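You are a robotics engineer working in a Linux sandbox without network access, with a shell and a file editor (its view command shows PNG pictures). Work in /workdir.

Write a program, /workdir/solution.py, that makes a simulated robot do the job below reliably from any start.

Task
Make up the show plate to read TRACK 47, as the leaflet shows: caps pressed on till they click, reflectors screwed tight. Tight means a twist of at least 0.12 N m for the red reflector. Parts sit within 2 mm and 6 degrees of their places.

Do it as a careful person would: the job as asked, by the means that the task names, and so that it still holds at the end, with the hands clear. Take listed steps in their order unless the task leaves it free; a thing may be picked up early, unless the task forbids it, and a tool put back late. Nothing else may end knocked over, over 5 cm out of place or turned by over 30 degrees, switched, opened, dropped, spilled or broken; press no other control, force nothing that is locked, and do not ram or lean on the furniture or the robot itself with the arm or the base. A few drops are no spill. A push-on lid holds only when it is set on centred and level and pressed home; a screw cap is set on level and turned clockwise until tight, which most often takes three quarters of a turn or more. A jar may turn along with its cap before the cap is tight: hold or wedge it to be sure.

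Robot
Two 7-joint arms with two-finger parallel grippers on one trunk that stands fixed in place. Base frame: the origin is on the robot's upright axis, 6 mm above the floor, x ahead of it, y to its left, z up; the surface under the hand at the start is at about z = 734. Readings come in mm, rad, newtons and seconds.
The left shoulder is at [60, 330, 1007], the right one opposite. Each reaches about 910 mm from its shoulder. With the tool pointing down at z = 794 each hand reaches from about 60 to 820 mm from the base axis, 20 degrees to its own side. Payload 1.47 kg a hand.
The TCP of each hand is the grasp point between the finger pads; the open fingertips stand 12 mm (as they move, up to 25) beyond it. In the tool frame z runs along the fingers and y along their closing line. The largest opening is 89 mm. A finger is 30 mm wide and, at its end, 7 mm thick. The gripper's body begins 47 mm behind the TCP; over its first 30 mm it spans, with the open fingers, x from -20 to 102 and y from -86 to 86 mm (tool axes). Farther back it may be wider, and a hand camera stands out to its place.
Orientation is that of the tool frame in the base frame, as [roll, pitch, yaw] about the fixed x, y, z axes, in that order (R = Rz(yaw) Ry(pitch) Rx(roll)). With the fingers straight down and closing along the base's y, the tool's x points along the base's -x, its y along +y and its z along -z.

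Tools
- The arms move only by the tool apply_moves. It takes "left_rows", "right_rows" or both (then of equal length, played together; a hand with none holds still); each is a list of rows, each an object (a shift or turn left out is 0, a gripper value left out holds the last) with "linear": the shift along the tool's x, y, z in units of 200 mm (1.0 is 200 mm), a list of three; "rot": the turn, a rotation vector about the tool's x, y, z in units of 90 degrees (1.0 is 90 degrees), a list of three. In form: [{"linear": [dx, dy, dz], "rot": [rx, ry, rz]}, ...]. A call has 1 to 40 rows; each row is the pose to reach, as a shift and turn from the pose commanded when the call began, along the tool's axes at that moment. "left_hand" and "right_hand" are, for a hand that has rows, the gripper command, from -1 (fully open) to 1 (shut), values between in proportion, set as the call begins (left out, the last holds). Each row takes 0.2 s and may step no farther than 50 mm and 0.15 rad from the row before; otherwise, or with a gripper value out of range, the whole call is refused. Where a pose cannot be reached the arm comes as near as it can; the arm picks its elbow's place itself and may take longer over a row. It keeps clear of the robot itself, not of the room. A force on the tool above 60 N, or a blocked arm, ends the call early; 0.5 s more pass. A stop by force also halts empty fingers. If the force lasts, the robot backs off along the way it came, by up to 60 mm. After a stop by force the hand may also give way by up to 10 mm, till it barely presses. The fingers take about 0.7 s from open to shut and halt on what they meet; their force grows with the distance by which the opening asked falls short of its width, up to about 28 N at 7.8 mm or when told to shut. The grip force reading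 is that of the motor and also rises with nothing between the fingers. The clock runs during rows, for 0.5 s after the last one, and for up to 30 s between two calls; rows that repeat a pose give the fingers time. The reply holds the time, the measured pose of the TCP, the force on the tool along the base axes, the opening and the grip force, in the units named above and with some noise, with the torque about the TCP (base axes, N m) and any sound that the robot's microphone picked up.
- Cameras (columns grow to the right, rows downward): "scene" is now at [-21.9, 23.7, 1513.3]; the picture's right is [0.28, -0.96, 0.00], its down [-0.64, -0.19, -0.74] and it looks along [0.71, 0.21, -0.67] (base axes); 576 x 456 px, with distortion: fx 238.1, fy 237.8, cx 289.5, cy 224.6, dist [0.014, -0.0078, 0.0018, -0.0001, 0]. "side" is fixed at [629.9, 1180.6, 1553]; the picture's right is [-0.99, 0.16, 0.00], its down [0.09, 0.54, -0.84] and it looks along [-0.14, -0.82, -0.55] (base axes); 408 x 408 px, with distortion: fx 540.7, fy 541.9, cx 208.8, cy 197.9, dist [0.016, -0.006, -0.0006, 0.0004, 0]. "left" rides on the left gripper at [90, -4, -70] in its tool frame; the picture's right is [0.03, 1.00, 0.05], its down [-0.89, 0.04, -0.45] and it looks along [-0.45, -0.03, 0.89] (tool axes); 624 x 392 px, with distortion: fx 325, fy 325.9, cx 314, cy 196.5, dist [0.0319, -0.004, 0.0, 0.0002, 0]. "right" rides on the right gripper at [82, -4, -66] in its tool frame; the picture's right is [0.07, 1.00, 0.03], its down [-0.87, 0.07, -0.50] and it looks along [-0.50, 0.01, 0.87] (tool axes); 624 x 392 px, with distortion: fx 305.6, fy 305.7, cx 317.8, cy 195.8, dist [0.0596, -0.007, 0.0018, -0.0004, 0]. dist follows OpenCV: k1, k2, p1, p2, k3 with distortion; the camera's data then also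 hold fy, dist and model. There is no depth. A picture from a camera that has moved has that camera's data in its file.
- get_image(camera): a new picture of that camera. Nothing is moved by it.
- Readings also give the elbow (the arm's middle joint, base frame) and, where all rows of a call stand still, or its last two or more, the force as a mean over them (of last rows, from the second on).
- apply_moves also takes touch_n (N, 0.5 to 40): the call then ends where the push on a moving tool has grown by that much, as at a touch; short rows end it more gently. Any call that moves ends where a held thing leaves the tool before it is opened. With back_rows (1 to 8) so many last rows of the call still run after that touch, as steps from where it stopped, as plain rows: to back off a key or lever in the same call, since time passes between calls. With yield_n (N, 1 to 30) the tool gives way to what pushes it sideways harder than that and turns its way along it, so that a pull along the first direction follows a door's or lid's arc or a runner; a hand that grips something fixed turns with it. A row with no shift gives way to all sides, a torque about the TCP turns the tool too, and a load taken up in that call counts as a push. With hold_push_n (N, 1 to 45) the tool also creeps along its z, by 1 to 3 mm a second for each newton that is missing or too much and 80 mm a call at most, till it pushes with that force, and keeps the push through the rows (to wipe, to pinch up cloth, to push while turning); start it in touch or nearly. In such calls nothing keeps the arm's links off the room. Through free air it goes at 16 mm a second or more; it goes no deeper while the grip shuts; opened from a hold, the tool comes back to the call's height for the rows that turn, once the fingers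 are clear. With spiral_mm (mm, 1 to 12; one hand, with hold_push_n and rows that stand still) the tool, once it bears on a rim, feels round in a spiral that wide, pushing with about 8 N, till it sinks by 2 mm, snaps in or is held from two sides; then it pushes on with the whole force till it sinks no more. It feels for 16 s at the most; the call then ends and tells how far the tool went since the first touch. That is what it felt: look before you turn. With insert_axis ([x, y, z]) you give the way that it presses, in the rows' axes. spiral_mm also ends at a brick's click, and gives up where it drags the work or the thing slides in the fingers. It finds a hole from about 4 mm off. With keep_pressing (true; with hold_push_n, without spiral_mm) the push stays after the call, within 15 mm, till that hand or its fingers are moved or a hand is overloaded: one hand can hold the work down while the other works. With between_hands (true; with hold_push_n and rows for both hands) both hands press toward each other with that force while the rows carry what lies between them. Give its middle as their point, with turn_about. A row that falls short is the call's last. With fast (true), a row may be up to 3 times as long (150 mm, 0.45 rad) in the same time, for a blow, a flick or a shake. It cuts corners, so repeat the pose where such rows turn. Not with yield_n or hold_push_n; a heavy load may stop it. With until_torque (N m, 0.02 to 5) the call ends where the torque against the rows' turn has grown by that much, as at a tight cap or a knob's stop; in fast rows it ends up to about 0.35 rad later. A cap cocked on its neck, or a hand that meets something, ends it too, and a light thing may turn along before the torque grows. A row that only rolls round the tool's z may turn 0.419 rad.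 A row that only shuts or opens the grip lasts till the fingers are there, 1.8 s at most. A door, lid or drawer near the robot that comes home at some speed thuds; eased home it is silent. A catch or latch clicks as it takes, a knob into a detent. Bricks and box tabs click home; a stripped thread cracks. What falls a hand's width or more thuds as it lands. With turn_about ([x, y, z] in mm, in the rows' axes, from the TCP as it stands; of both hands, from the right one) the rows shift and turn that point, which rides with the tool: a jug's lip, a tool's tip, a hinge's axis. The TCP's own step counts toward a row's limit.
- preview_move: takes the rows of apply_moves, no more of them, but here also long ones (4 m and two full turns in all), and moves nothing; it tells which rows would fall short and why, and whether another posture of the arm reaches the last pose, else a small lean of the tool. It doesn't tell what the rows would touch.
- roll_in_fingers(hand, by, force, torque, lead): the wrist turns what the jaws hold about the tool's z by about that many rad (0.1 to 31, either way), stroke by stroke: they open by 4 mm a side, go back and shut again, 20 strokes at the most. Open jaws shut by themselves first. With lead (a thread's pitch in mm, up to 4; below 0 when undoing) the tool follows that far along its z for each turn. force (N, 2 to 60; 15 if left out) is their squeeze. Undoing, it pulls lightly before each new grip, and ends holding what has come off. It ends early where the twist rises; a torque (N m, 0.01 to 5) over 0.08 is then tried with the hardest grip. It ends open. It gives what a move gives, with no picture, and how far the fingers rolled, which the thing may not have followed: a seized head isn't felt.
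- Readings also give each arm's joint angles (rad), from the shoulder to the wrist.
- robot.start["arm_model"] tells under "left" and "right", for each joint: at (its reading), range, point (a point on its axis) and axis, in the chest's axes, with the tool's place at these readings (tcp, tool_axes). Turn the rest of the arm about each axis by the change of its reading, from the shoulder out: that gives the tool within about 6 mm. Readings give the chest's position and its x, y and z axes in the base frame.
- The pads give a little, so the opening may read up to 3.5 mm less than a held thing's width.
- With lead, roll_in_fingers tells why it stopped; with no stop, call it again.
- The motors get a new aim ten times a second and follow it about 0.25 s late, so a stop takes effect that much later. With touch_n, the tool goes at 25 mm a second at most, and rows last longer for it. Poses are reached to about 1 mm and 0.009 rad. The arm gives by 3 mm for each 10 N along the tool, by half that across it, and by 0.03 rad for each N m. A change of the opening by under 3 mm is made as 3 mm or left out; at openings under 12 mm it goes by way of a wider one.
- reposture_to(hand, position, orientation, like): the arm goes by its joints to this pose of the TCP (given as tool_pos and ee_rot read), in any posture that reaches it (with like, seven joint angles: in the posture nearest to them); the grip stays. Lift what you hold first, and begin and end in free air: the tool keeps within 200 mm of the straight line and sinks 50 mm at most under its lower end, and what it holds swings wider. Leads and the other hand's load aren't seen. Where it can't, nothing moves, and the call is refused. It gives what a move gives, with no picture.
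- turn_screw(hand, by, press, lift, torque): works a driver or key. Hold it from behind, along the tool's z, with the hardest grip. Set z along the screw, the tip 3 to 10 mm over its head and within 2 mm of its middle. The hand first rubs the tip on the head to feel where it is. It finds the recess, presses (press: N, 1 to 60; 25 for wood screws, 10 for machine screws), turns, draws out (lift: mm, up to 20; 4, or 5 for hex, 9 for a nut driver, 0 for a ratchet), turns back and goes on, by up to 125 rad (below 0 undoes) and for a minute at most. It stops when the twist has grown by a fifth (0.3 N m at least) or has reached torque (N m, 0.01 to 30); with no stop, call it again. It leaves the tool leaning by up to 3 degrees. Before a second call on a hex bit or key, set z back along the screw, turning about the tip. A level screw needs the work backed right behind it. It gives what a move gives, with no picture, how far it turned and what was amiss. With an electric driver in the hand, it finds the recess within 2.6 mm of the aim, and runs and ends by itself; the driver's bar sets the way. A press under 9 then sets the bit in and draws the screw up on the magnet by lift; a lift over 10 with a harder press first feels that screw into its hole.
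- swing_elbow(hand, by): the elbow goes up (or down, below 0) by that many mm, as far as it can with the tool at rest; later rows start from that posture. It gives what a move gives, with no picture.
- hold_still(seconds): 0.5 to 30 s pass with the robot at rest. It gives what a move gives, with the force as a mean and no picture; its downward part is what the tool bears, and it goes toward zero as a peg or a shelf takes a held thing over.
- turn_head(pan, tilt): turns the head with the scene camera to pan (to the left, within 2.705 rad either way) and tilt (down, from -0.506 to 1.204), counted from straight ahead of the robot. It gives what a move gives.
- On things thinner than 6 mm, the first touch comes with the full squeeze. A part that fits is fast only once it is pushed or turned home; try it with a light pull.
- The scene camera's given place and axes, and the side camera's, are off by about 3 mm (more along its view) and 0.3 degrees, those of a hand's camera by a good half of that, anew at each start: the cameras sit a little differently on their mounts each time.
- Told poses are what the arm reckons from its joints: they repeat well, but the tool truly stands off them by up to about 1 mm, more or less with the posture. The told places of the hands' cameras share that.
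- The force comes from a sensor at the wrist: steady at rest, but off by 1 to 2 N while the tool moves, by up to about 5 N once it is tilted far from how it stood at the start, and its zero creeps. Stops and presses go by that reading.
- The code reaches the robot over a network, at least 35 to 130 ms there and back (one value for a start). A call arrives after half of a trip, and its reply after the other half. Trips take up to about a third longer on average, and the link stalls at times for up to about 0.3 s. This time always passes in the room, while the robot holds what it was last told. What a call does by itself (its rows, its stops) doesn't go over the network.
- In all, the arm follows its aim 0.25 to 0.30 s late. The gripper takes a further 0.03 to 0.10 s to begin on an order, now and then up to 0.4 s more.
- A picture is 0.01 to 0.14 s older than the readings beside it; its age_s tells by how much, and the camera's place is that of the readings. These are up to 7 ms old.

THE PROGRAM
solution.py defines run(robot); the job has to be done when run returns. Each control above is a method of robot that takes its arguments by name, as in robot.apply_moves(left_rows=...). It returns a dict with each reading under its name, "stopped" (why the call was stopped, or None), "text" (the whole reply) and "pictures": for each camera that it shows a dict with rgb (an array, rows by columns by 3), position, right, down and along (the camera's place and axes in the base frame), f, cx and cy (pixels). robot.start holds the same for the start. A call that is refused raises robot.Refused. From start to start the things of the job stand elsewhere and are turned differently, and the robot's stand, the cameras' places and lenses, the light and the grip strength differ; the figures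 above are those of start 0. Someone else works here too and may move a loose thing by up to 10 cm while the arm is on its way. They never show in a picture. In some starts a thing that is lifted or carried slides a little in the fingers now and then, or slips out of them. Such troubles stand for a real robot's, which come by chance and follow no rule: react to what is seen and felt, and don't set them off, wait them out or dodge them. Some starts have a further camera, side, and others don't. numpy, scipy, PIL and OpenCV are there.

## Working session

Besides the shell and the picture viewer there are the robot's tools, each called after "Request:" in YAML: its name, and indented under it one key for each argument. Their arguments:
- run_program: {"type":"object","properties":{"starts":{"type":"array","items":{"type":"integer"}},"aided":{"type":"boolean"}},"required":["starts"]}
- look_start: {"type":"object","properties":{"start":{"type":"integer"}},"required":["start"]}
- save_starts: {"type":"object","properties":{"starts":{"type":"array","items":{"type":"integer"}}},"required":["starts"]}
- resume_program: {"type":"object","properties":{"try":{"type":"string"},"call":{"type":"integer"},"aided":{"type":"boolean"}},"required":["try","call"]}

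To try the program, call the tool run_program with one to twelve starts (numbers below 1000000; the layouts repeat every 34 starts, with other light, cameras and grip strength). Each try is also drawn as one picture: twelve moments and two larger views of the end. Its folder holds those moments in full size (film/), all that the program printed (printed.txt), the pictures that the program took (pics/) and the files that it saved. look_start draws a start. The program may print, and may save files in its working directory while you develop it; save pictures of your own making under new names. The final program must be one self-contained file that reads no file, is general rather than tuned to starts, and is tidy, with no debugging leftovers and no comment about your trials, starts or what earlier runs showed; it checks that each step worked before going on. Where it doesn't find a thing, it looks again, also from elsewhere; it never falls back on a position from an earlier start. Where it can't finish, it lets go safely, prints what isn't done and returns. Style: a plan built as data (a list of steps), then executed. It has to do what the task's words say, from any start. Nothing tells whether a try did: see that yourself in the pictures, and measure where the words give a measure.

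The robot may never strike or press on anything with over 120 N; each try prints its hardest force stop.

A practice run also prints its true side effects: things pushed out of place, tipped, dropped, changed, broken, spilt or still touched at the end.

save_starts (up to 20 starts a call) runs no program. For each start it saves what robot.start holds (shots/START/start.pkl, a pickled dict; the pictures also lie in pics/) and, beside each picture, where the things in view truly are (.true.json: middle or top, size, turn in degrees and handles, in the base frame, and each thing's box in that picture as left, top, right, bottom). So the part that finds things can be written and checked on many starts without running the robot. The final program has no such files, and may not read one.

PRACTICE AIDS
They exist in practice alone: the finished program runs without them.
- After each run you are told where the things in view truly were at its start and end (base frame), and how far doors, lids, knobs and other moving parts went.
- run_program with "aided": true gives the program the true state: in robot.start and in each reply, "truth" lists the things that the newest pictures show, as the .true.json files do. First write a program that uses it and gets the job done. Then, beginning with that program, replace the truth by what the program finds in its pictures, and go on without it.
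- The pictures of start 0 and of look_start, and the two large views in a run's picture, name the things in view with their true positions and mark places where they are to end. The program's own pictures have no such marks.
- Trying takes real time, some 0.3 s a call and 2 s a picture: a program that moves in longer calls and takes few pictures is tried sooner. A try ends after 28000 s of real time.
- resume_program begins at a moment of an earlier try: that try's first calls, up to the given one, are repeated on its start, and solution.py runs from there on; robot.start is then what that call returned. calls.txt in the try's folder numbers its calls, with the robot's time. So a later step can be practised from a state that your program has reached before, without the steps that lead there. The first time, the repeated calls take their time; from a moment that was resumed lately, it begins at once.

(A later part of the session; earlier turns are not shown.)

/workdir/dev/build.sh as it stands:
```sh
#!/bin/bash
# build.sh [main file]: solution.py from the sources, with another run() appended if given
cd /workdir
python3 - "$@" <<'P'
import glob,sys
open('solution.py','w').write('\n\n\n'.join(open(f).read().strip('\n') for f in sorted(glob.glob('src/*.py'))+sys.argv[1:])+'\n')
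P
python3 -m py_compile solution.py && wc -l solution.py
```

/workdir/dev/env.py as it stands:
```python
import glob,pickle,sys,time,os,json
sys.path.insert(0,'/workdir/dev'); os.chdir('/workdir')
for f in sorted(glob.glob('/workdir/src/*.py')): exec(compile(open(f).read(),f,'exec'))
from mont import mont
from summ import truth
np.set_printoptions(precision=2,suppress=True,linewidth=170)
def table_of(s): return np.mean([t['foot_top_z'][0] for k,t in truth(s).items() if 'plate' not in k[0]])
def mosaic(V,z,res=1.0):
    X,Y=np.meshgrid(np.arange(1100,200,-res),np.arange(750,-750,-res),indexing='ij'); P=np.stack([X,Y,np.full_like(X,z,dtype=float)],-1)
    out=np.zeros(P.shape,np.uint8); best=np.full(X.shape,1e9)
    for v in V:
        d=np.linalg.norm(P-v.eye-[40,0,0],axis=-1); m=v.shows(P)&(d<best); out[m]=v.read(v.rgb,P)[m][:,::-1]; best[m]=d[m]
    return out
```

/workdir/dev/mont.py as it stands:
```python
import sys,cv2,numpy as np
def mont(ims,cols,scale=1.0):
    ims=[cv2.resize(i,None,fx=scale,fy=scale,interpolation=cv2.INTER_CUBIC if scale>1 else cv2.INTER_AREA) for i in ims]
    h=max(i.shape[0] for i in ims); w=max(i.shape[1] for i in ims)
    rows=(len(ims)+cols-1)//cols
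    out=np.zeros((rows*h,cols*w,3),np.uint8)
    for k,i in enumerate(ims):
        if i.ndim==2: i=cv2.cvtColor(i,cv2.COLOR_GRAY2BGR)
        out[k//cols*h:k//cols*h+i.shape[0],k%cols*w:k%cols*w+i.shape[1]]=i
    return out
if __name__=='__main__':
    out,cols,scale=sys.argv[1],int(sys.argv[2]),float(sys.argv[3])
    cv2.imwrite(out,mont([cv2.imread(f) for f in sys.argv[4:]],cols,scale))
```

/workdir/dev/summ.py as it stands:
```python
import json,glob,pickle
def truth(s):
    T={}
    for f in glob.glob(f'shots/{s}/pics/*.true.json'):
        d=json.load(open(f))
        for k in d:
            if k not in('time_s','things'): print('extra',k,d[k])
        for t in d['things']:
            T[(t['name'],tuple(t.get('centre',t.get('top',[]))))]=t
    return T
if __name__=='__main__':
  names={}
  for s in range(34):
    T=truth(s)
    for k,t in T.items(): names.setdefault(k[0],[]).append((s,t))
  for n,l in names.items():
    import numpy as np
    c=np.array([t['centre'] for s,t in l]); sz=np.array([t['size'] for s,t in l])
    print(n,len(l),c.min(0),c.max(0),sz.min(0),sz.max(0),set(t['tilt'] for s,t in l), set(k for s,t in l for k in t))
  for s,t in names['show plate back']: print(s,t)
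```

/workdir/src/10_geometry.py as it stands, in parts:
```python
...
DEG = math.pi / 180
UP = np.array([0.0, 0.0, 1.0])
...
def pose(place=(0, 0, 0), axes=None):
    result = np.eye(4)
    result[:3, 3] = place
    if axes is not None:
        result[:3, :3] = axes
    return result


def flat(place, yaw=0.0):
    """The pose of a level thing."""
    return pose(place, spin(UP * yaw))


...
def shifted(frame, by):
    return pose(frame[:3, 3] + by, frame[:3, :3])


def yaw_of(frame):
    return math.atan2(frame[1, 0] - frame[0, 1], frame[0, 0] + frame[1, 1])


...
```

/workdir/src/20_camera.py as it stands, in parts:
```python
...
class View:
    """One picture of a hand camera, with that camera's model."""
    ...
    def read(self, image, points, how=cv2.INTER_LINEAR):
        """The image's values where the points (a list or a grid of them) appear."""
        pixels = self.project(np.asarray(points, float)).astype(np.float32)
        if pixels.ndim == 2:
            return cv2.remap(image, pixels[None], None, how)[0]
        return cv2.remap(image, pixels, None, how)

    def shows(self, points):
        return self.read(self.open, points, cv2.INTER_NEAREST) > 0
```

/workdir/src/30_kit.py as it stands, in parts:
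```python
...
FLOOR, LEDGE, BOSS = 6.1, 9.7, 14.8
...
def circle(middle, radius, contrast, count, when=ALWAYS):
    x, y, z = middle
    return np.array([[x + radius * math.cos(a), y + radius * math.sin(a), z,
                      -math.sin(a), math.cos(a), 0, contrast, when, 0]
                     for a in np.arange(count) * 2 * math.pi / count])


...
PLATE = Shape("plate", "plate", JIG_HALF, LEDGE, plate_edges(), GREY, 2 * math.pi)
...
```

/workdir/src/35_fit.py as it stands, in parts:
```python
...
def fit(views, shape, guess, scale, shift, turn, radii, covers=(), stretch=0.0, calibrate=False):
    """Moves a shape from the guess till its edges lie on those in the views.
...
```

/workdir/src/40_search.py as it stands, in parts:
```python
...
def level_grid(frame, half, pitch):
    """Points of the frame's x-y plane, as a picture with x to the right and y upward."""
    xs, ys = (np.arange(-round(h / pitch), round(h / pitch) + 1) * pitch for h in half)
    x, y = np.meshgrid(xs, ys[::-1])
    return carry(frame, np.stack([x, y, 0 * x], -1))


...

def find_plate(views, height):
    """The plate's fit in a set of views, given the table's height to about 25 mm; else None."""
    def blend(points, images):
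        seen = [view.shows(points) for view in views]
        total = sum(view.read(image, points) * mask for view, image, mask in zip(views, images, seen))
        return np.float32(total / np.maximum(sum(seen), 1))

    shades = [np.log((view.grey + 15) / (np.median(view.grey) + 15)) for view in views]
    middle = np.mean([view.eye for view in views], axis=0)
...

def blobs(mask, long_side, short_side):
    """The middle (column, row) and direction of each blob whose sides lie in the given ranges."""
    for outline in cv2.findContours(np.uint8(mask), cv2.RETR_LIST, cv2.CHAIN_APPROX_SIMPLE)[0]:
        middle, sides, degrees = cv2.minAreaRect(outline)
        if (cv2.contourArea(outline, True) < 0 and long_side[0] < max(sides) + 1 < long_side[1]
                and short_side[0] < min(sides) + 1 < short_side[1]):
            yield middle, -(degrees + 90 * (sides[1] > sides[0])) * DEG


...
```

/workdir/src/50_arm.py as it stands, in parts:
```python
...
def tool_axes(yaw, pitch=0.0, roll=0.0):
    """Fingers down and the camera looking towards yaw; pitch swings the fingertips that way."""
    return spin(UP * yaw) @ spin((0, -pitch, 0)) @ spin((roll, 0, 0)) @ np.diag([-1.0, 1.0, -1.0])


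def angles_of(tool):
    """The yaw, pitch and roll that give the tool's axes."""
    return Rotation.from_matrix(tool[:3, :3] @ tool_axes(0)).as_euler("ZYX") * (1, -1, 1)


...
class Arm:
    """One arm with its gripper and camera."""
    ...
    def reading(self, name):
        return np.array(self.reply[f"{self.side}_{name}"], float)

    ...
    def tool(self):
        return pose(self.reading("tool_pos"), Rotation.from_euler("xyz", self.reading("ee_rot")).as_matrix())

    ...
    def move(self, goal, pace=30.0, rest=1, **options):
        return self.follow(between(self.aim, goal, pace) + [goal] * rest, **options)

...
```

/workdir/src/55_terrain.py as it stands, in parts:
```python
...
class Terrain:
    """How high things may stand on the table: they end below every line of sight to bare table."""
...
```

Request:
run_program:
  starts: [0,4,8,28]
  aided: true

```text
start 0: the program crashed; ended at 50 s after 32 calls; force stops 0; side effects: none; picture: runs/010_start0/film.png
truly, at the start (base frame, mm): letter t tile middle [423.0, 358.0, 739.0], turned 104.0 degrees; letter r tile middle [631.0, 284.0, 739.0], turned 98.0 degrees; letter a tile middle [804.0, 339.0, 739.0], turned 137.0 degrees; letter c tile middle [732.0, 221.0, 739.0], turned -62.0 degrees; letter k tile middle [388.0, 266.0, 739.0], turned -17.0 degrees; figure four tile middle [721.0, 305.0, 739.0], turned 77.0 degrees; figure seven tile middle [485.0, 136.0, 739.0], turned 0.0 degrees; clamp rail middle [677.0, 150.0, 739.0], turned -77.0 degrees; clamp rail middle [735.0, 57.0, 739.0], turned -87.0 degrees; black push cap middle [635.0, -195.0, 740.0], turned -51.0 degrees; black push cap middle [683.0, -173.0, 740.0], turned 31.0 degrees; black push cap middle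 [866.0, -251.0, 740.0], turned -6.0 degrees; black push cap middle [674.0, -257.0, 740.0], turned -107.0 degrees; red reflector middle [463.0, 15.0, 742.0], turned 4.0 degrees; red reflector middle [663.0, -53.0, 742.0], turned 92.0 degrees; figure one tile middle [520.0, 269.0, 739.0], turned -72.0 degrees
truly, at the end (base frame, mm): letter t tile middle [423.0, 358.0, 739.0], turned 104.0 degrees; letter r tile middle [631.0, 284.0, 739.0], turned 98.0 degrees; letter a tile middle [804.0, 339.0, 739.0], turned 137.0 degrees; letter c tile middle [732.0, 221.0, 739.0], turned -62.0 degrees; letter k tile middle [388.0, 266.0, 739.0], turned -17.0 degrees; figure four tile middle [721.0, 305.0, 739.0], turned 77.0 degrees; figure seven tile middle [485.0, 136.0, 739.0], turned 0.0 degrees; clamp rail middle [677.0, 150.0, 739.0], turned -77.0 degrees; clamp rail middle [735.0, 57.0, 739.0], turned -87.0 degrees; black push cap middle [635.0, -195.0, 740.0], turned -51.0 degrees; black push cap middle [683.0, -173.0, 740.0], turned 31.0 degrees; black push cap middle [674.0, -257.0, 740.0], turned -107.0 degrees; red reflector middle [463.0, 15.0, 742.0], turned 4.0 degrees; red reflector middle [663.0, -53.0, 742.0], turned 92.0 degrees; figure one tile middle [520.0, 269.0, 739.0], turned -72.0 degrees; purple bolt pot middle [506.0, 489.0, 762.0], turned -79.0 degrees
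short (330, -300, 1010)
short (330, -90, 1010)
Traceback (most recent call last):
  File "solution.py", line 744, in run
    place=P.pose[:3,3]; b=a.bearing(place)
          ^^^^^^
AttributeError: 'NoneType' object has no attribute 'pose'

start 4: the program ran to its end; ended at 96 s after 62 calls; force stops 0; side effects: none; picture: runs/010_start4/film.png
truly, at the start (base frame, mm): letter t tile middle [460.0, 150.0, 746.0], turned -42.0 degrees; letter r tile middle [691.0, 156.0, 746.0], turned 121.0 degrees; letter a tile middle [691.0, 310.0, 746.0], turned -3.0 degrees; letter c tile middle [736.0, 116.0, 746.0], turned -119.0 degrees; letter k tile middle [524.0, 308.0, 746.0], turned -36.0 degrees; figure four tile middle [770.0, -2.0, 746.0], turned -160.0 degrees; figure seven tile middle [859.0, 164.0, 746.0], turned -162.0 degrees; clamp rail middle [543.0, -125.0, 746.0], turned 85.0 degrees; clamp rail middle [768.0, -160.0, 746.0], turned -56.0 degrees; black push cap middle [609.0, -323.0, 747.0], turned -5.0 degrees; black push cap middle [463.0, -422.0, 747.0], turned -72.0 degrees; black push cap middle [713.0, -443.0, 747.0], turned 41.0 degrees; black push cap middle [443.0, -305.0, 747.0], turned 86.0 degrees; red reflector middle [699.0, -377.0, 750.0], turned 106.0 degrees; red reflector middle [669.0, -473.0, 750.0], turned 131.0 degrees; figure one tile middle [575.0, 123.0, 746.0], turned -129.0 degrees
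truly, at the end (base frame, mm): letter t tile middle [460.0, 150.0, 746.0], turned -42.0 degrees; letter r tile middle [691.0, 156.0, 746.0], turned 121.0 degrees; letter a tile middle [691.0, 310.0, 746.0], turned -3.0 degrees; letter c tile middle [736.0, 116.0, 746.0], turned -119.0 degrees; letter k tile middle [524.0, 308.0, 746.0], turned -36.0 degrees; figure four tile middle [770.0, -2.0, 746.0], turned -160.0 degrees; figure seven tile middle [859.0, 164.0, 746.0], turned -162.0 degrees; clamp rail middle [543.0, -125.0, 746.0], turned 85.0 degrees; clamp rail middle [768.0, -160.0, 746.0], turned -56.0 degrees; black push cap middle [609.0, -323.0, 747.0], turned -5.0 degrees; black push cap middle [463.0, -422.0, 747.0], turned -72.0 degrees; black push cap middle [443.0, -305.0, 747.0], turned 86.0 degrees; red reflector middle [699.0, -377.0, 750.0], turned 106.0 degrees; red reflector middle [669.0, -473.0, 750.0], turned 131.0 degrees; show plate back middle [636.0, -108.0, 756.0], turned -89.0 degrees; gold bolt pot middle [539.0, 457.0, 768.0], turned 36.0 degrees
short -2.2 150
short -1.1 65
short 1.2 150
short 2.3 65

start 8: the program ran to its end; ended at 93 s after 62 calls; force stops 0; side effects: none; picture: runs/010_start8/film.png
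truly, at the start (base frame, mm): letter t tile middle [569.0, 216.0, 753.0], turned -123.0 degrees; letter r tile middle [481.0, 84.0, 753.0], turned 103.0 degrees; letter a tile middle [706.0, 294.0, 753.0], turned 84.0 degrees; letter c tile middle [668.0, 377.0, 753.0], turned 31.0 degrees; letter k tile middle [424.0, 327.0, 753.0], turned -83.0 degrees; figure four tile middle [544.0, 424.0, 753.0], turned -54.0 degrees; figure seven tile middle [812.0, 302.0, 753.0], turned 45.0 degrees; clamp rail middle [661.0, -78.0, 753.0], turned -95.0 degrees; clamp rail middle [716.0, -2.0, 753.0], turned -103.0 degrees; black push cap middle [480.0, -72.0, 754.0], turned 107.0 degrees; black push cap middle [447.0, -20.0, 754.0], turned -146.0 degrees; black push cap middle [656.0, -306.0, 754.0], turned 27.0 degrees; black push cap middle [465.0, -251.0, 754.0], turned -133.0 degrees; red reflector middle [527.0, -189.0, 756.0], turned -95.0 degrees; red reflector middle [565.0, -336.0, 756.0], turned 48.0 degrees; figure one tile middle [523.0, 319.0, 753.0], turned -147.0 degrees
truly, at the end (base frame, mm): letter t tile middle [569.0, 216.0, 753.0], turned -123.0 degrees; letter r tile middle [481.0, 84.0, 753.0], turned 103.0 degrees; letter a tile middle [706.0, 294.0, 753.0], turned 84.0 degrees; letter c tile middle [668.0, 377.0, 753.0], turned 31.0 degrees; letter k tile middle [424.0, 327.0, 753.0], turned -83.0 degrees; figure four tile middle [544.0, 424.0, 753.0], turned -54.0 degrees; figure seven tile middle [812.0, 302.0, 753.0], turned 45.0 degrees; clamp rail middle [661.0, -78.0, 753.0], turned -95.0 degrees; clamp rail middle [716.0, -2.0, 753.0], turned -103.0 degrees; black push cap middle [480.0, -72.0, 754.0], turned 107.0 degrees; black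 push cap middle [447.0, -20.0, 754.0], turned -146.0 degrees; black push cap middle [656.0, -306.0, 754.0], turned 27.0 degrees; black push cap middle [465.0, -251.0, 754.0], turned -133.0 degrees; red reflector middle [527.0, -189.0, 756.0], turned -95.0 degrees; red reflector middle [565.0, -336.0, 756.0], turned 48.0 degrees; show plate back middle [577.0, 8.0, 763.0], turned -91.0 degrees
short -2.2 150
short -1.1 65
short 0 170
short 1.2 150
short 2.3 65
short 0 170

start 28: the program ran to its end; ended at 96 s after 62 calls; force stops 0; side effects: none; picture: runs/010_start28/film.png
truly, at the start (base frame, mm): letter t tile middle [442.0, -84.0, 741.0], turned 179.0 degrees; letter r tile middle [742.0, 55.0, 741.0], turned -10.0 degrees; letter a tile middle [582.0, 213.0, 741.0], turned 30.0 degrees; letter c tile middle [694.0, 232.0, 741.0], turned 76.0 degrees; letter k tile middle [453.0, 48.0, 741.0], turned 37.0 degrees; figure four tile middle [740.0, -30.0, 741.0], turned -139.0 degrees; figure seven tile middle [647.0, 56.0, 741.0], turned -35.0 degrees; clamp rail middle [700.0, -522.0, 742.0], turned 131.0 degrees; clamp rail middle [496.0, -248.0, 742.0], turned -85.0 degrees; black push cap middle [725.0, -262.0, 742.0], turned -91.0 degrees; black push cap middle [473.0, -411.0, 742.0], turned 154.0 degrees; black push cap middle [692.0, -340.0, 742.0], turned 116.0 degrees; black push cap middle [445.0, -176.0, 742.0], turned -89.0 degrees; red reflector middle [780.0, -113.0, 745.0], turned 165.0 degrees; red reflector middle [764.0, -332.0, 745.0], turned 57.0 degrees; show plate back middle [610.0, -177.0, 752.0], turned -85.0 degrees
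truly, at the end (base frame, mm): letter t tile middle [442.0, -84.0, 741.0], turned 179.0 degrees; letter r tile middle [742.0, 55.0, 741.0], turned -10.0 degrees; letter a tile middle [582.0, 213.0, 741.0], turned 30.0 degrees; letter c tile middle [694.0, 232.0, 741.0], turned 76.0 degrees; letter k tile middle [453.0, 48.0, 741.0], turned 37.0 degrees; figure four tile middle [740.0, -30.0, 741.0], turned -139.0 degrees; figure seven tile middle [647.0, 56.0, 741.0], turned -35.0 degrees; clamp rail middle [700.0, -522.0, 742.0], turned 131.0 degrees; clamp rail middle [496.0, -248.0, 742.0], turned -85.0 degrees; black push cap middle [725.0, -262.0, 742.0], turned -91.0 degrees; black push cap middle [473.0, -411.0, 742.0], turned 154.0 degrees; black push cap middle [692.0, -340.0, 742.0], turned 116.0 degrees; black push cap middle [445.0, -176.0, 742.0], turned -89.0 degrees; red reflector middle [780.0, -113.0, 745.0], turned 165.0 degrees; red reflector middle [764.0, -332.0, 745.0], turned 57.0 degrees; gold bolt pot middle [462.0, 392.0, 766.0], turned 36.0 degrees
short -2.2 150
short -1.1 65
short 1.2 150
short 2.3 65
```

```bash
cd /workdir && sed -n 16,20p runs/010_start0/calls.txt | cut -c1-500; sed -n 34,38p runs/010_start4/calls.txt | cut -c1-400; cat > dev/t3.py <<'E'
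from env import *
ims=[]
for s in (0,4):
    L=pickle.load(open(f'runs/010_start{s}/survey.pkl','rb')) if s else None
    if L is None:
        fs=sorted(glob.glob('runs/010_start0/pics/*.png')); print(len(fs))
        cv2.imwrite('dev/m1.png',mont([cv2.imread(f)[::-1,::-1] for f in fs[-14:]],4,0.7)); continue
    for h,p,m,o,n in L[14:]:
        v=View(p,m,o,np.zeros(6)); print(h,v.tool[:3,3],angles_of(v.tool))
E
cd dev; python3 t3.py
```

```text
16 25.8 s get_image
17 28.2 s apply_moves
18 29.7 s apply_moves
19 29.8 s get_image
20 30.7 s apply_moves
34 53.4 s get_image
35 56.0 s apply_moves
36 56.1 s get_image
37 57.0 s apply_moves
38 57.1 s get_image
18
left [493.66   0.25 911.68] [-0.65  0.    0.  ]
left [521.67 -29.24 904.97] [-1.26  0.    0.  ]
left [521.05 -29.88 904.42] [-1.26  0.    0.  ]
left [618.7  -74.65 821.  ] [-0.35 -0.01  0.  ]
left [620.51 -64.43 891.2 ] [ 0.55  0.   -0.  ]
left [631.31 -53.22 806.21] [1.65 0.   0.  ]
left [495.53   2.38 911.12] [-0.65  0.    0.  ]
right [ 466.94 -171.29  910.46] [ 0.37  0.   -0.  ]
right [ 628.21 -126.08  890.86] [-1.83  0.   -0.  ]
right [ 668.76 -136.45  805.6 ] [-0.73 -0.   -0.  ]
right [667.36 -78.93 820.54] [ 0.67  0.   -0.  ]
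right [660.52 -79.4  835.28] [ 0.86 -0.    0.  ]
right [659.41 -80.24 834.42] [ 0.86  0.   -0.  ]
right [ 467.51 -170.93  911.03] [0.37 0.   0.  ]
```

View /workdir/dev/m1.png

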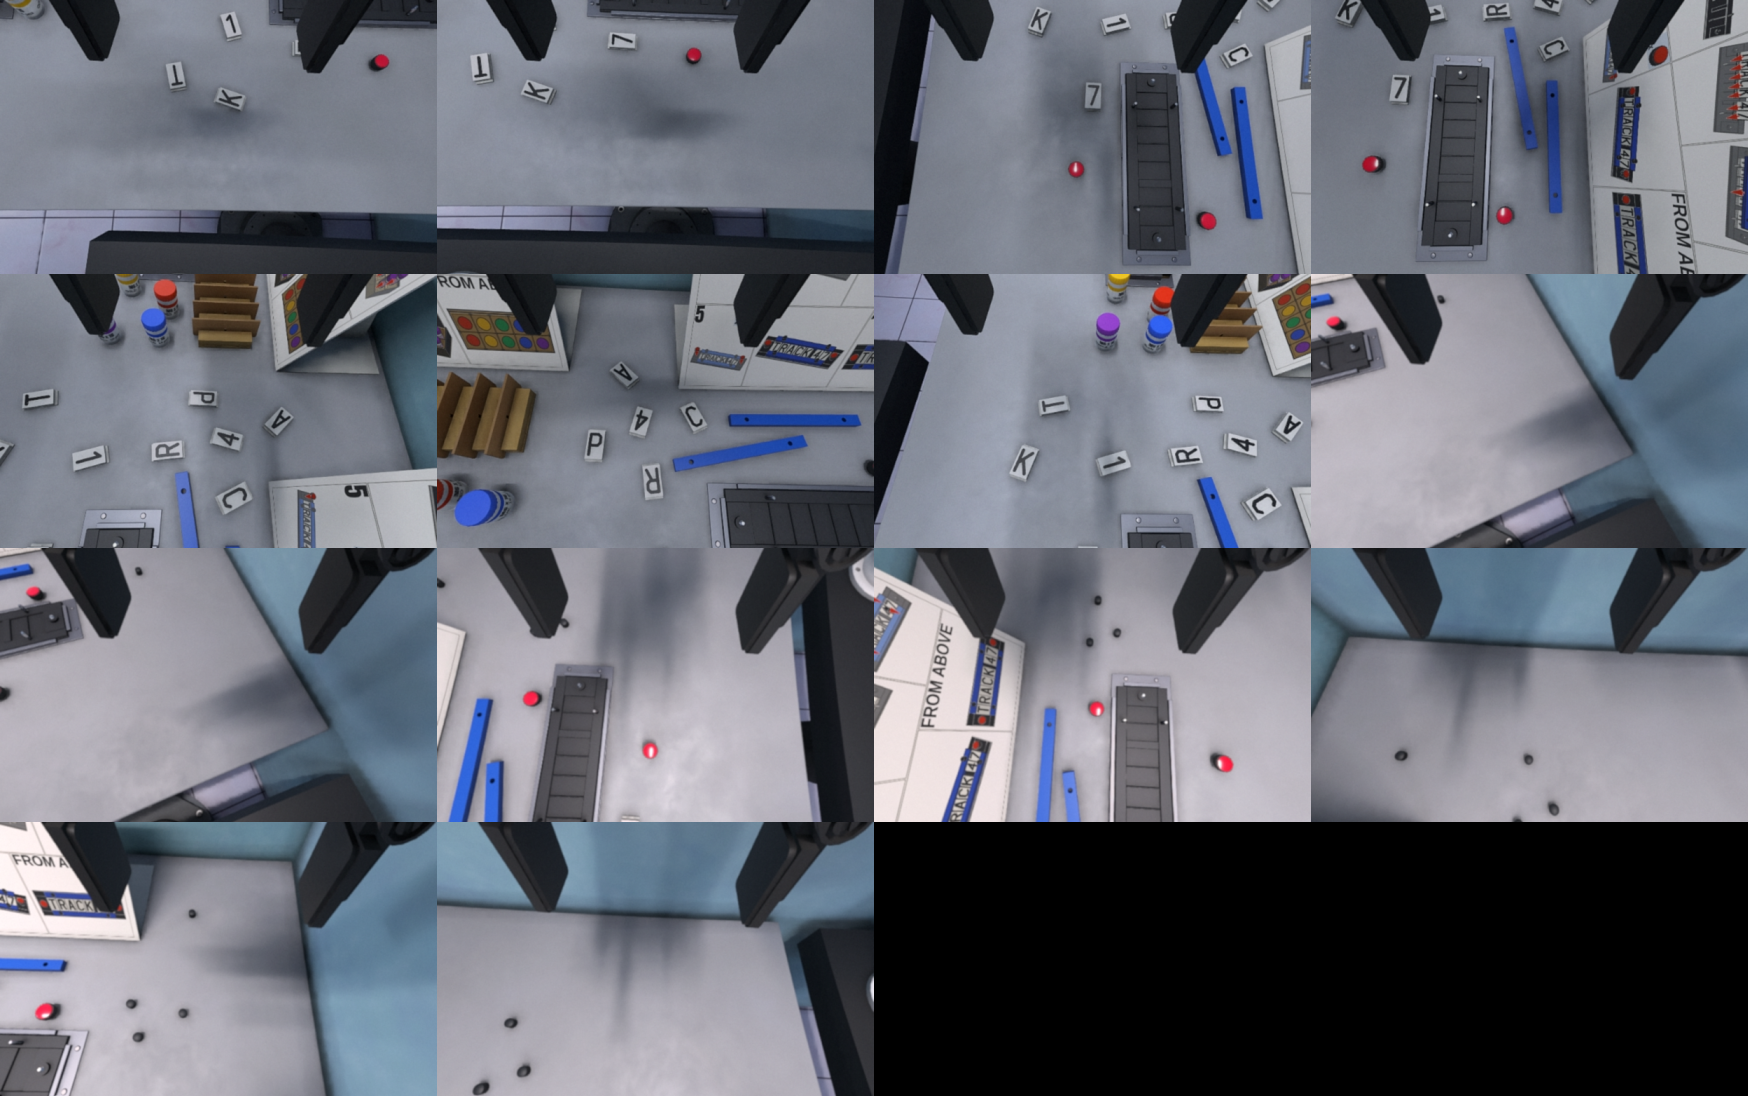

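```bash
cd /workdir && cat > dev/main_x.py <<'E'
def run(robot):
    a=Arm(robot,'left')
    print(a.reading('joint angles'))
    t=pose((600,-110,890),tool_axes(-2.85))
    print(a.move(t,40)); print(a.reply['stopped']); print(a.reply['text'][:500]); print(a.reading('joint angles'))
E
dev/build.sh dev/main_x.py
```

```text
729 solution.py
```

Request:
resume_program:
  try: "010_start4"
  call: 33

```text
start 4: the program ran to its end; ended at 56 s after 2 calls; force stops 0; side effects: none; picture: runs/011_start4/film.png
truly, at the start (base frame, mm): letter t tile middle [460.0, 150.0, 746.0], turned -42.0 degrees; letter r tile middle [691.0, 156.0, 746.0], turned 121.0 degrees; letter a tile middle [691.0, 310.0, 746.0], turned -3.0 degrees; letter c tile middle [736.0, 116.0, 746.0], turned -119.0 degrees; letter k tile middle [524.0, 308.0, 746.0], turned -36.0 degrees; figure four tile middle [770.0, -2.0, 746.0], turned -160.0 degrees; figure seven tile middle [859.0, 164.0, 746.0], turned -162.0 degrees; clamp rail middle [543.0, -125.0, 746.0], turned 85.0 degrees; clamp rail middle [768.0, -160.0, 746.0], turned -56.0 degrees; black push cap middle [609.0, -323.0, 747.0], turned -5.0 degrees; black push cap middle [463.0, -422.0, 747.0], turned -72.0 degrees; black push cap middle [713.0, -443.0, 747.0], turned 41.0 degrees; black push cap middle [443.0, -305.0, 747.0], turned 86.0 degrees; red reflector middle [699.0, -377.0, 750.0], turned 106.0 degrees; red reflector middle [669.0, -473.0, 750.0], turned 131.0 degrees; figure one tile middle [575.0, 123.0, 746.0], turned -129.0 degrees
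truly, at the end (base frame, mm): letter t tile middle [460.0, 150.0, 746.0], turned -42.0 degrees; letter r tile middle [691.0, 156.0, 746.0], turned 121.0 degrees; letter a tile middle [691.0, 310.0, 746.0], turned -3.0 degrees; letter c tile middle [736.0, 116.0, 746.0], turned -119.0 degrees; letter k tile middle [524.0, 308.0, 746.0], turned -36.0 degrees; figure four tile middle [770.0, -2.0, 746.0], turned -160.0 degrees; figure seven tile middle [859.0, 164.0, 746.0], turned -162.0 degrees; clamp rail middle [543.0, -125.0, 746.0], turned 85.0 degrees; clamp rail middle [768.0, -160.0, 746.0], turned -56.0 degrees; black push cap middle [609.0, -323.0, 747.0], turned -5.0 degrees; black push cap middle [463.0, -422.0, 747.0], turned -72.0 degrees; black push cap middle [713.0, -443.0, 747.0], turned 41.0 degrees; black push cap middle [443.0, -305.0, 747.0], turned 86.0 degrees; red reflector middle [699.0, -377.0, 750.0], turned 106.0 degrees; red reflector middle [669.0, -473.0, 750.0], turned 131.0 degrees; show plate back middle [636.0, -108.0, 756.0], turned -89.0 degrees
[ 0.344  0.314  0.342  1.824 -0.122  1.023 -3.058]
False
None
time_s: 55.7
left_tool_pos: [523.6, -28.7, 905.2]
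left_ee_rot: [3.141, 0.0, 1.887]
left_force: [0.5, 0.0, 0.2]
left_ft_torque: [0.0, 0.09, 0.0]
left_grip_width: 88.9
left_finger_force: 0.0
left_joint angles: [-0.206, 1.525, 1.904, 1.529, -1.538, 1.904, -3.061]
left_elbow: [356.0, 341.0, 1037.0]
left hand out of reach, approached as far as the arm can: row 7 (row 7: joint 7 at its end (1 is at the shoulder); short by 9.0 mm and 0.122 rad)
right_tool_pos: [270.1, -300.2, 1010.6]
right_ee_rot: [-3.
[-0.206  1.525  1.904  1.529 -1.538  1.904 -3.061]
```

```bash
cd /workdir; cat > dev/t4.py <<'E'
from env import *
import env
of=env.fit
def pf(*a,**k):
    r=of(*a,**k); print('  fit',a[2][:3,3],round(yaw_of(a[2])/DEG,1),'->',r.pose[:3,3],round(yaw_of(r.pose)/DEG,1),round(r.scale,3),round(r.share,3),r.count); return r
env.fit=pf
M={h:m for h,p,m,o in pickle.load(open('runs/009_start0/survey.pkl','rb'))}
V=[]
for f in sorted(glob.glob('runs/010_start0/pics/*.png'))[-14:]:
    p=json.load(open(f[:-3]+'json')); p['rgb']=cv2.imread(f)[...,::-1]
    V.append(View(p,M['left' if 'left' in f else 'right'],88.8,np.zeros(6)))
print(p.keys())
find_plate(V,742)
E
cd dev; python3 t4.py
```

```text
dict_keys(['position', 'right', 'down', 'along', 'f', 'cx', 'cy', 'fy', 'dist', 'model', 'age_s', 'rgb'])
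  fit [172.05  27.46 738.  ] -90.0 -> [172.29  29.34 744.54] -90.1 0.974 0.093 1276
  fit [172.29  29.34 744.54] -90.1 -> [172.43  29.4  744.81] -90.1 0.975 0.089 1276
  fit [172.29  29.34 744.54] 89.9 -> [172.24  29.69 744.43] 89.9 0.974 0.091 1293
```

```bash
cd /workdir && ls runs/010_start4/pics | head -12 | tr '\n' ' '; df -h . | tail -1; du -sh runs; python3 - <<'E'
s=open('src/40_search.py').read()
a=s.index("def find_plate("); b=s.index("def blobs(")
s=s[:a]+'''def blend(views, images, points):
    """The mean of the views' images at the points."""
    seen = [view.shows(points) for view in views]
    total = sum(view.read(image, points) * mask for view, image, mask in zip(views, images, seen))
    return np.float32(total / np.maximum(sum(seen), 1))


def dark_oblongs(views, shades, height):
    """The level poses where something dark has the plate's outline, the likeliest first."""
    middle = np.mean([view.eye for view in views], axis=0)
    grid = level_grid(flat((*middle[:2], height)), (480, 480), 3)
    picture, merits = blend(views, shades, grid), []
    for degrees in range(0, 180, 3):
        turn = cv2.getRotationMatrix2D((160, 160), -degrees, 1)
        turned = cv2.warpAffine(picture, turn, picture.shape)
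        sides, ends = cv2.blur(turned, (15, 3)), cv2.blur(turned, (3, 15))
        steps = [np.roll(sides, (outer * way, along), (0, 1)) - np.roll(sides, (11 * way, along), (0, 1))
                 for way in (1, -1) for along in (-34, 0, 34) for outer in (16, 19)]
        steps += [np.roll(ends, outer * way, 1) - np.roll(ends, 41 * way, 1) for way in (1, -1) for outer in (48, 53)]
        merit = np.mean(steps, axis=0) - 0.5 * np.std(steps, axis=0)
        merits.append(cv2.warpAffine(merit, turn, picture.shape, flags=cv2.WARP_INVERSE_MAP))
    merit, yaws = np.max(merits, axis=0), np.argmax(merits, axis=0) * 3 * DEG - math.pi
    for _ in range(5):
        column, row = cv2.minMaxLoc(merit)[3]
        cv2.circle(merit, (column, row), 25, 0, -1)
        yield flat(grid[row, column], yaws[row, column])


def find_plate(views, height):
    """The plate's fit in a set of views, given the table's height to about 25 mm; else None."""
    shades = [np.log((view.grey + 15) / (np.median(view.grey) + 15)) for view in views]
    details = [shade - cv2.GaussianBlur(shade, (0, 0), 4) for shade in shades]
    for guess in dark_oblongs(views, shades, height + LEDGE):
        face = max((shifted(guess, UP * rise) for rise in range(-28, 29, 2)),
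                   key=lambda frame: blend(views, details, level_grid(frame, (175, 70), 2)).var())
        found = fit(views, PLATE, shifted(face, -UP * LEDGE), 0.985, (6, 6, 3), (0, 0, 0.05),
                    (10, 7, 5, 3, 2, 1.5), stretch=0.03)
        if found.share > 0.25:
            return found
    return None


'''+s[b:]
open('src/40_search.py','w').write(s)
E
cat > dev/t5.py <<'E'
from env import *
for s in (4,8,28):
    L=pickle.load(open(f'runs/010_start{s}/survey.pkl','rb'))
    V=[View(p,m,o,np.zeros(6)) for h,p,m,o,n in L]
    P=find_plate(V[:14],742)
    rl=[t['size'][0] for k,t in truth(s).items() if 'rail' in k[0]][0]
    print(s,table_of(s),rl,P.pose[:3,3],P.scale*206.8,P.share)
    for side in ('left','right'):
        W=[v for v,l in zip(V,L) if l[0]==side]
        for turn in (0,math.pi)[::-1]:
            t=time.time()
            F=fit(W,PLATE,P.pose@flat((0,0,0),turn),P.scale,5,(0.002,0.002,0.02),(9,7,5,3,2,1.5,1.5),stretch=0.02,calibrate=True)
            print('  ',side,F.pose[:3,3],round(yaw_of(F.pose)/DEG,2),round(F.scale*206.8,1),round(F.share,3),F.offset*[1,1,1,1e3,1e3,1e3],round(time.time()-t,1))
    t=time.time(); T=Terrain(V,F.pose[2,3],[(60,330),(60,-330)]); print(time.time()-t)
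    im=cv2.applyColorMap(np.uint8(np.clip(T.heights,0,255)),cv2.COLORMAP_JET); im[T.heights==0]=0
    cv2.imwrite(f'dev/h{s}.png',np.rot90(im))
cv2.imwrite('dev/m1.png',mont([cv2.imread(f'dev/h{s}.png') for s in (4,8,28)],3))
E
cd dev; python3 t4.py; python3 t5.py
```

```text
000_left.json 000_left.png 000_right.json 000_right.png 000_scene.json 000_scene.png 000_side.json 000_side.png 005_left.json 005_left.png 007_left.json 007_left.png /dev/vda        252G  2.2G   79G   3% /
472M	runs
dict_keys(['position', 'right', 'down', 'along', 'f', 'cx', 'cy', 'fy', 'dist', 'model', 'age_s', 'rgb'])
  fit [172.05  27.46 738.  ] -90.0 -> [172.29  29.34 744.54] -90.1 0.974 0.093 1276
  fit [172.05 105.46 738.  ] -90.0 -> [174.03 108.54 739.83] -88.9 0.952 0.098 1523
  fit [172.05 306.46 732.  ] -90.0 -> [169.28 304.57 732.86] -88.8 0.949 0.105 1232
  fit [ 160.05 -155.54  724.  ] -99.0 -> [ 159.64 -156.3   727.99] -97.1 0.982 0.049 1196
  fit [169.05 180.46 740.  ] -90.0 -> [171.09 178.74 740.61] -88.9 0.987 0.102 1342
4 741.0 206.0 [ 633.79 -105.27  740.81] 206.5718915970729 0.47245657568238214
   left [ 636.57 -107.6   739.07] 90.68 205.2 0.706 [ 1.39 -0.19  5.14 -0.38  3.08  2.33] 0.2
   left [ 636.55 -107.57  739.03] -89.33 205.1 0.803 [ 1.43 -0.27  5.26 -0.49  2.96  2.34] 0.2
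   right [ 635.81 -106.96  739.  ] 90.83 206.5 0.571 [ 1.52  0.28  2.39 -2.56  0.89 -0.2 ] 0.2
   right [ 635.75 -107.1   739.19] -89.14 206.5 0.685 [ 1.75  0.31  2.4  -2.81  0.14 -0.68] 0.2
2.4126434326171875
8 748.0 201.0 [579.95   6.72 748.54] 197.29369512387143 0.42744656917885265
   left [576.5    7.76 747.84] 88.95 200.6 0.549 [ 3.08  2.45  2.61 -1.99  0.87 -1.89] 0.2
   left [576.51   7.58 748.01] -91.07 200.8 0.658 [ 3.08  2.69  2.2  -1.41  0.73 -1.03] 0.2
   right [576.47   7.98 749.67] 89.43 200.3 0.565 [-1.84  1.59 -2.92  2.21 -2.61  0.36] 0.2
   right [576.26   7.82 749.98] -90.53 200.0 0.678 [-1.51  1.32 -3.22  1.47 -3.87  0.1 ] 0.2
2.5684595108032227
28 736.0 207.0 [ 611.05 -176.12  736.47] 207.15900687824305 0.4965711980637354
   left [ 610.48 -176.48  734.3 ] 94.58 206.3 0.693 [2.6  3.19 3.76 2.3  2.34 1.94] 0.2
   left [ 610.54 -176.63  734.04] -85.4 206.5 0.784 [2.53 3.13 3.94 2.32 2.52 2.16] 0.2
   right [ 611.31 -177.42  737.77] 94.46 206.7 0.457 [-0.3   0.91  0.42 -2.09  0.9  -1.1 ] 0.2
   right [ 611.33 -177.55  737.75] -85.52 206.7 0.541 [-0.05  0.91  0.86 -2.41  0.32 -0.7 ] 0.2
2.302543878555298
```

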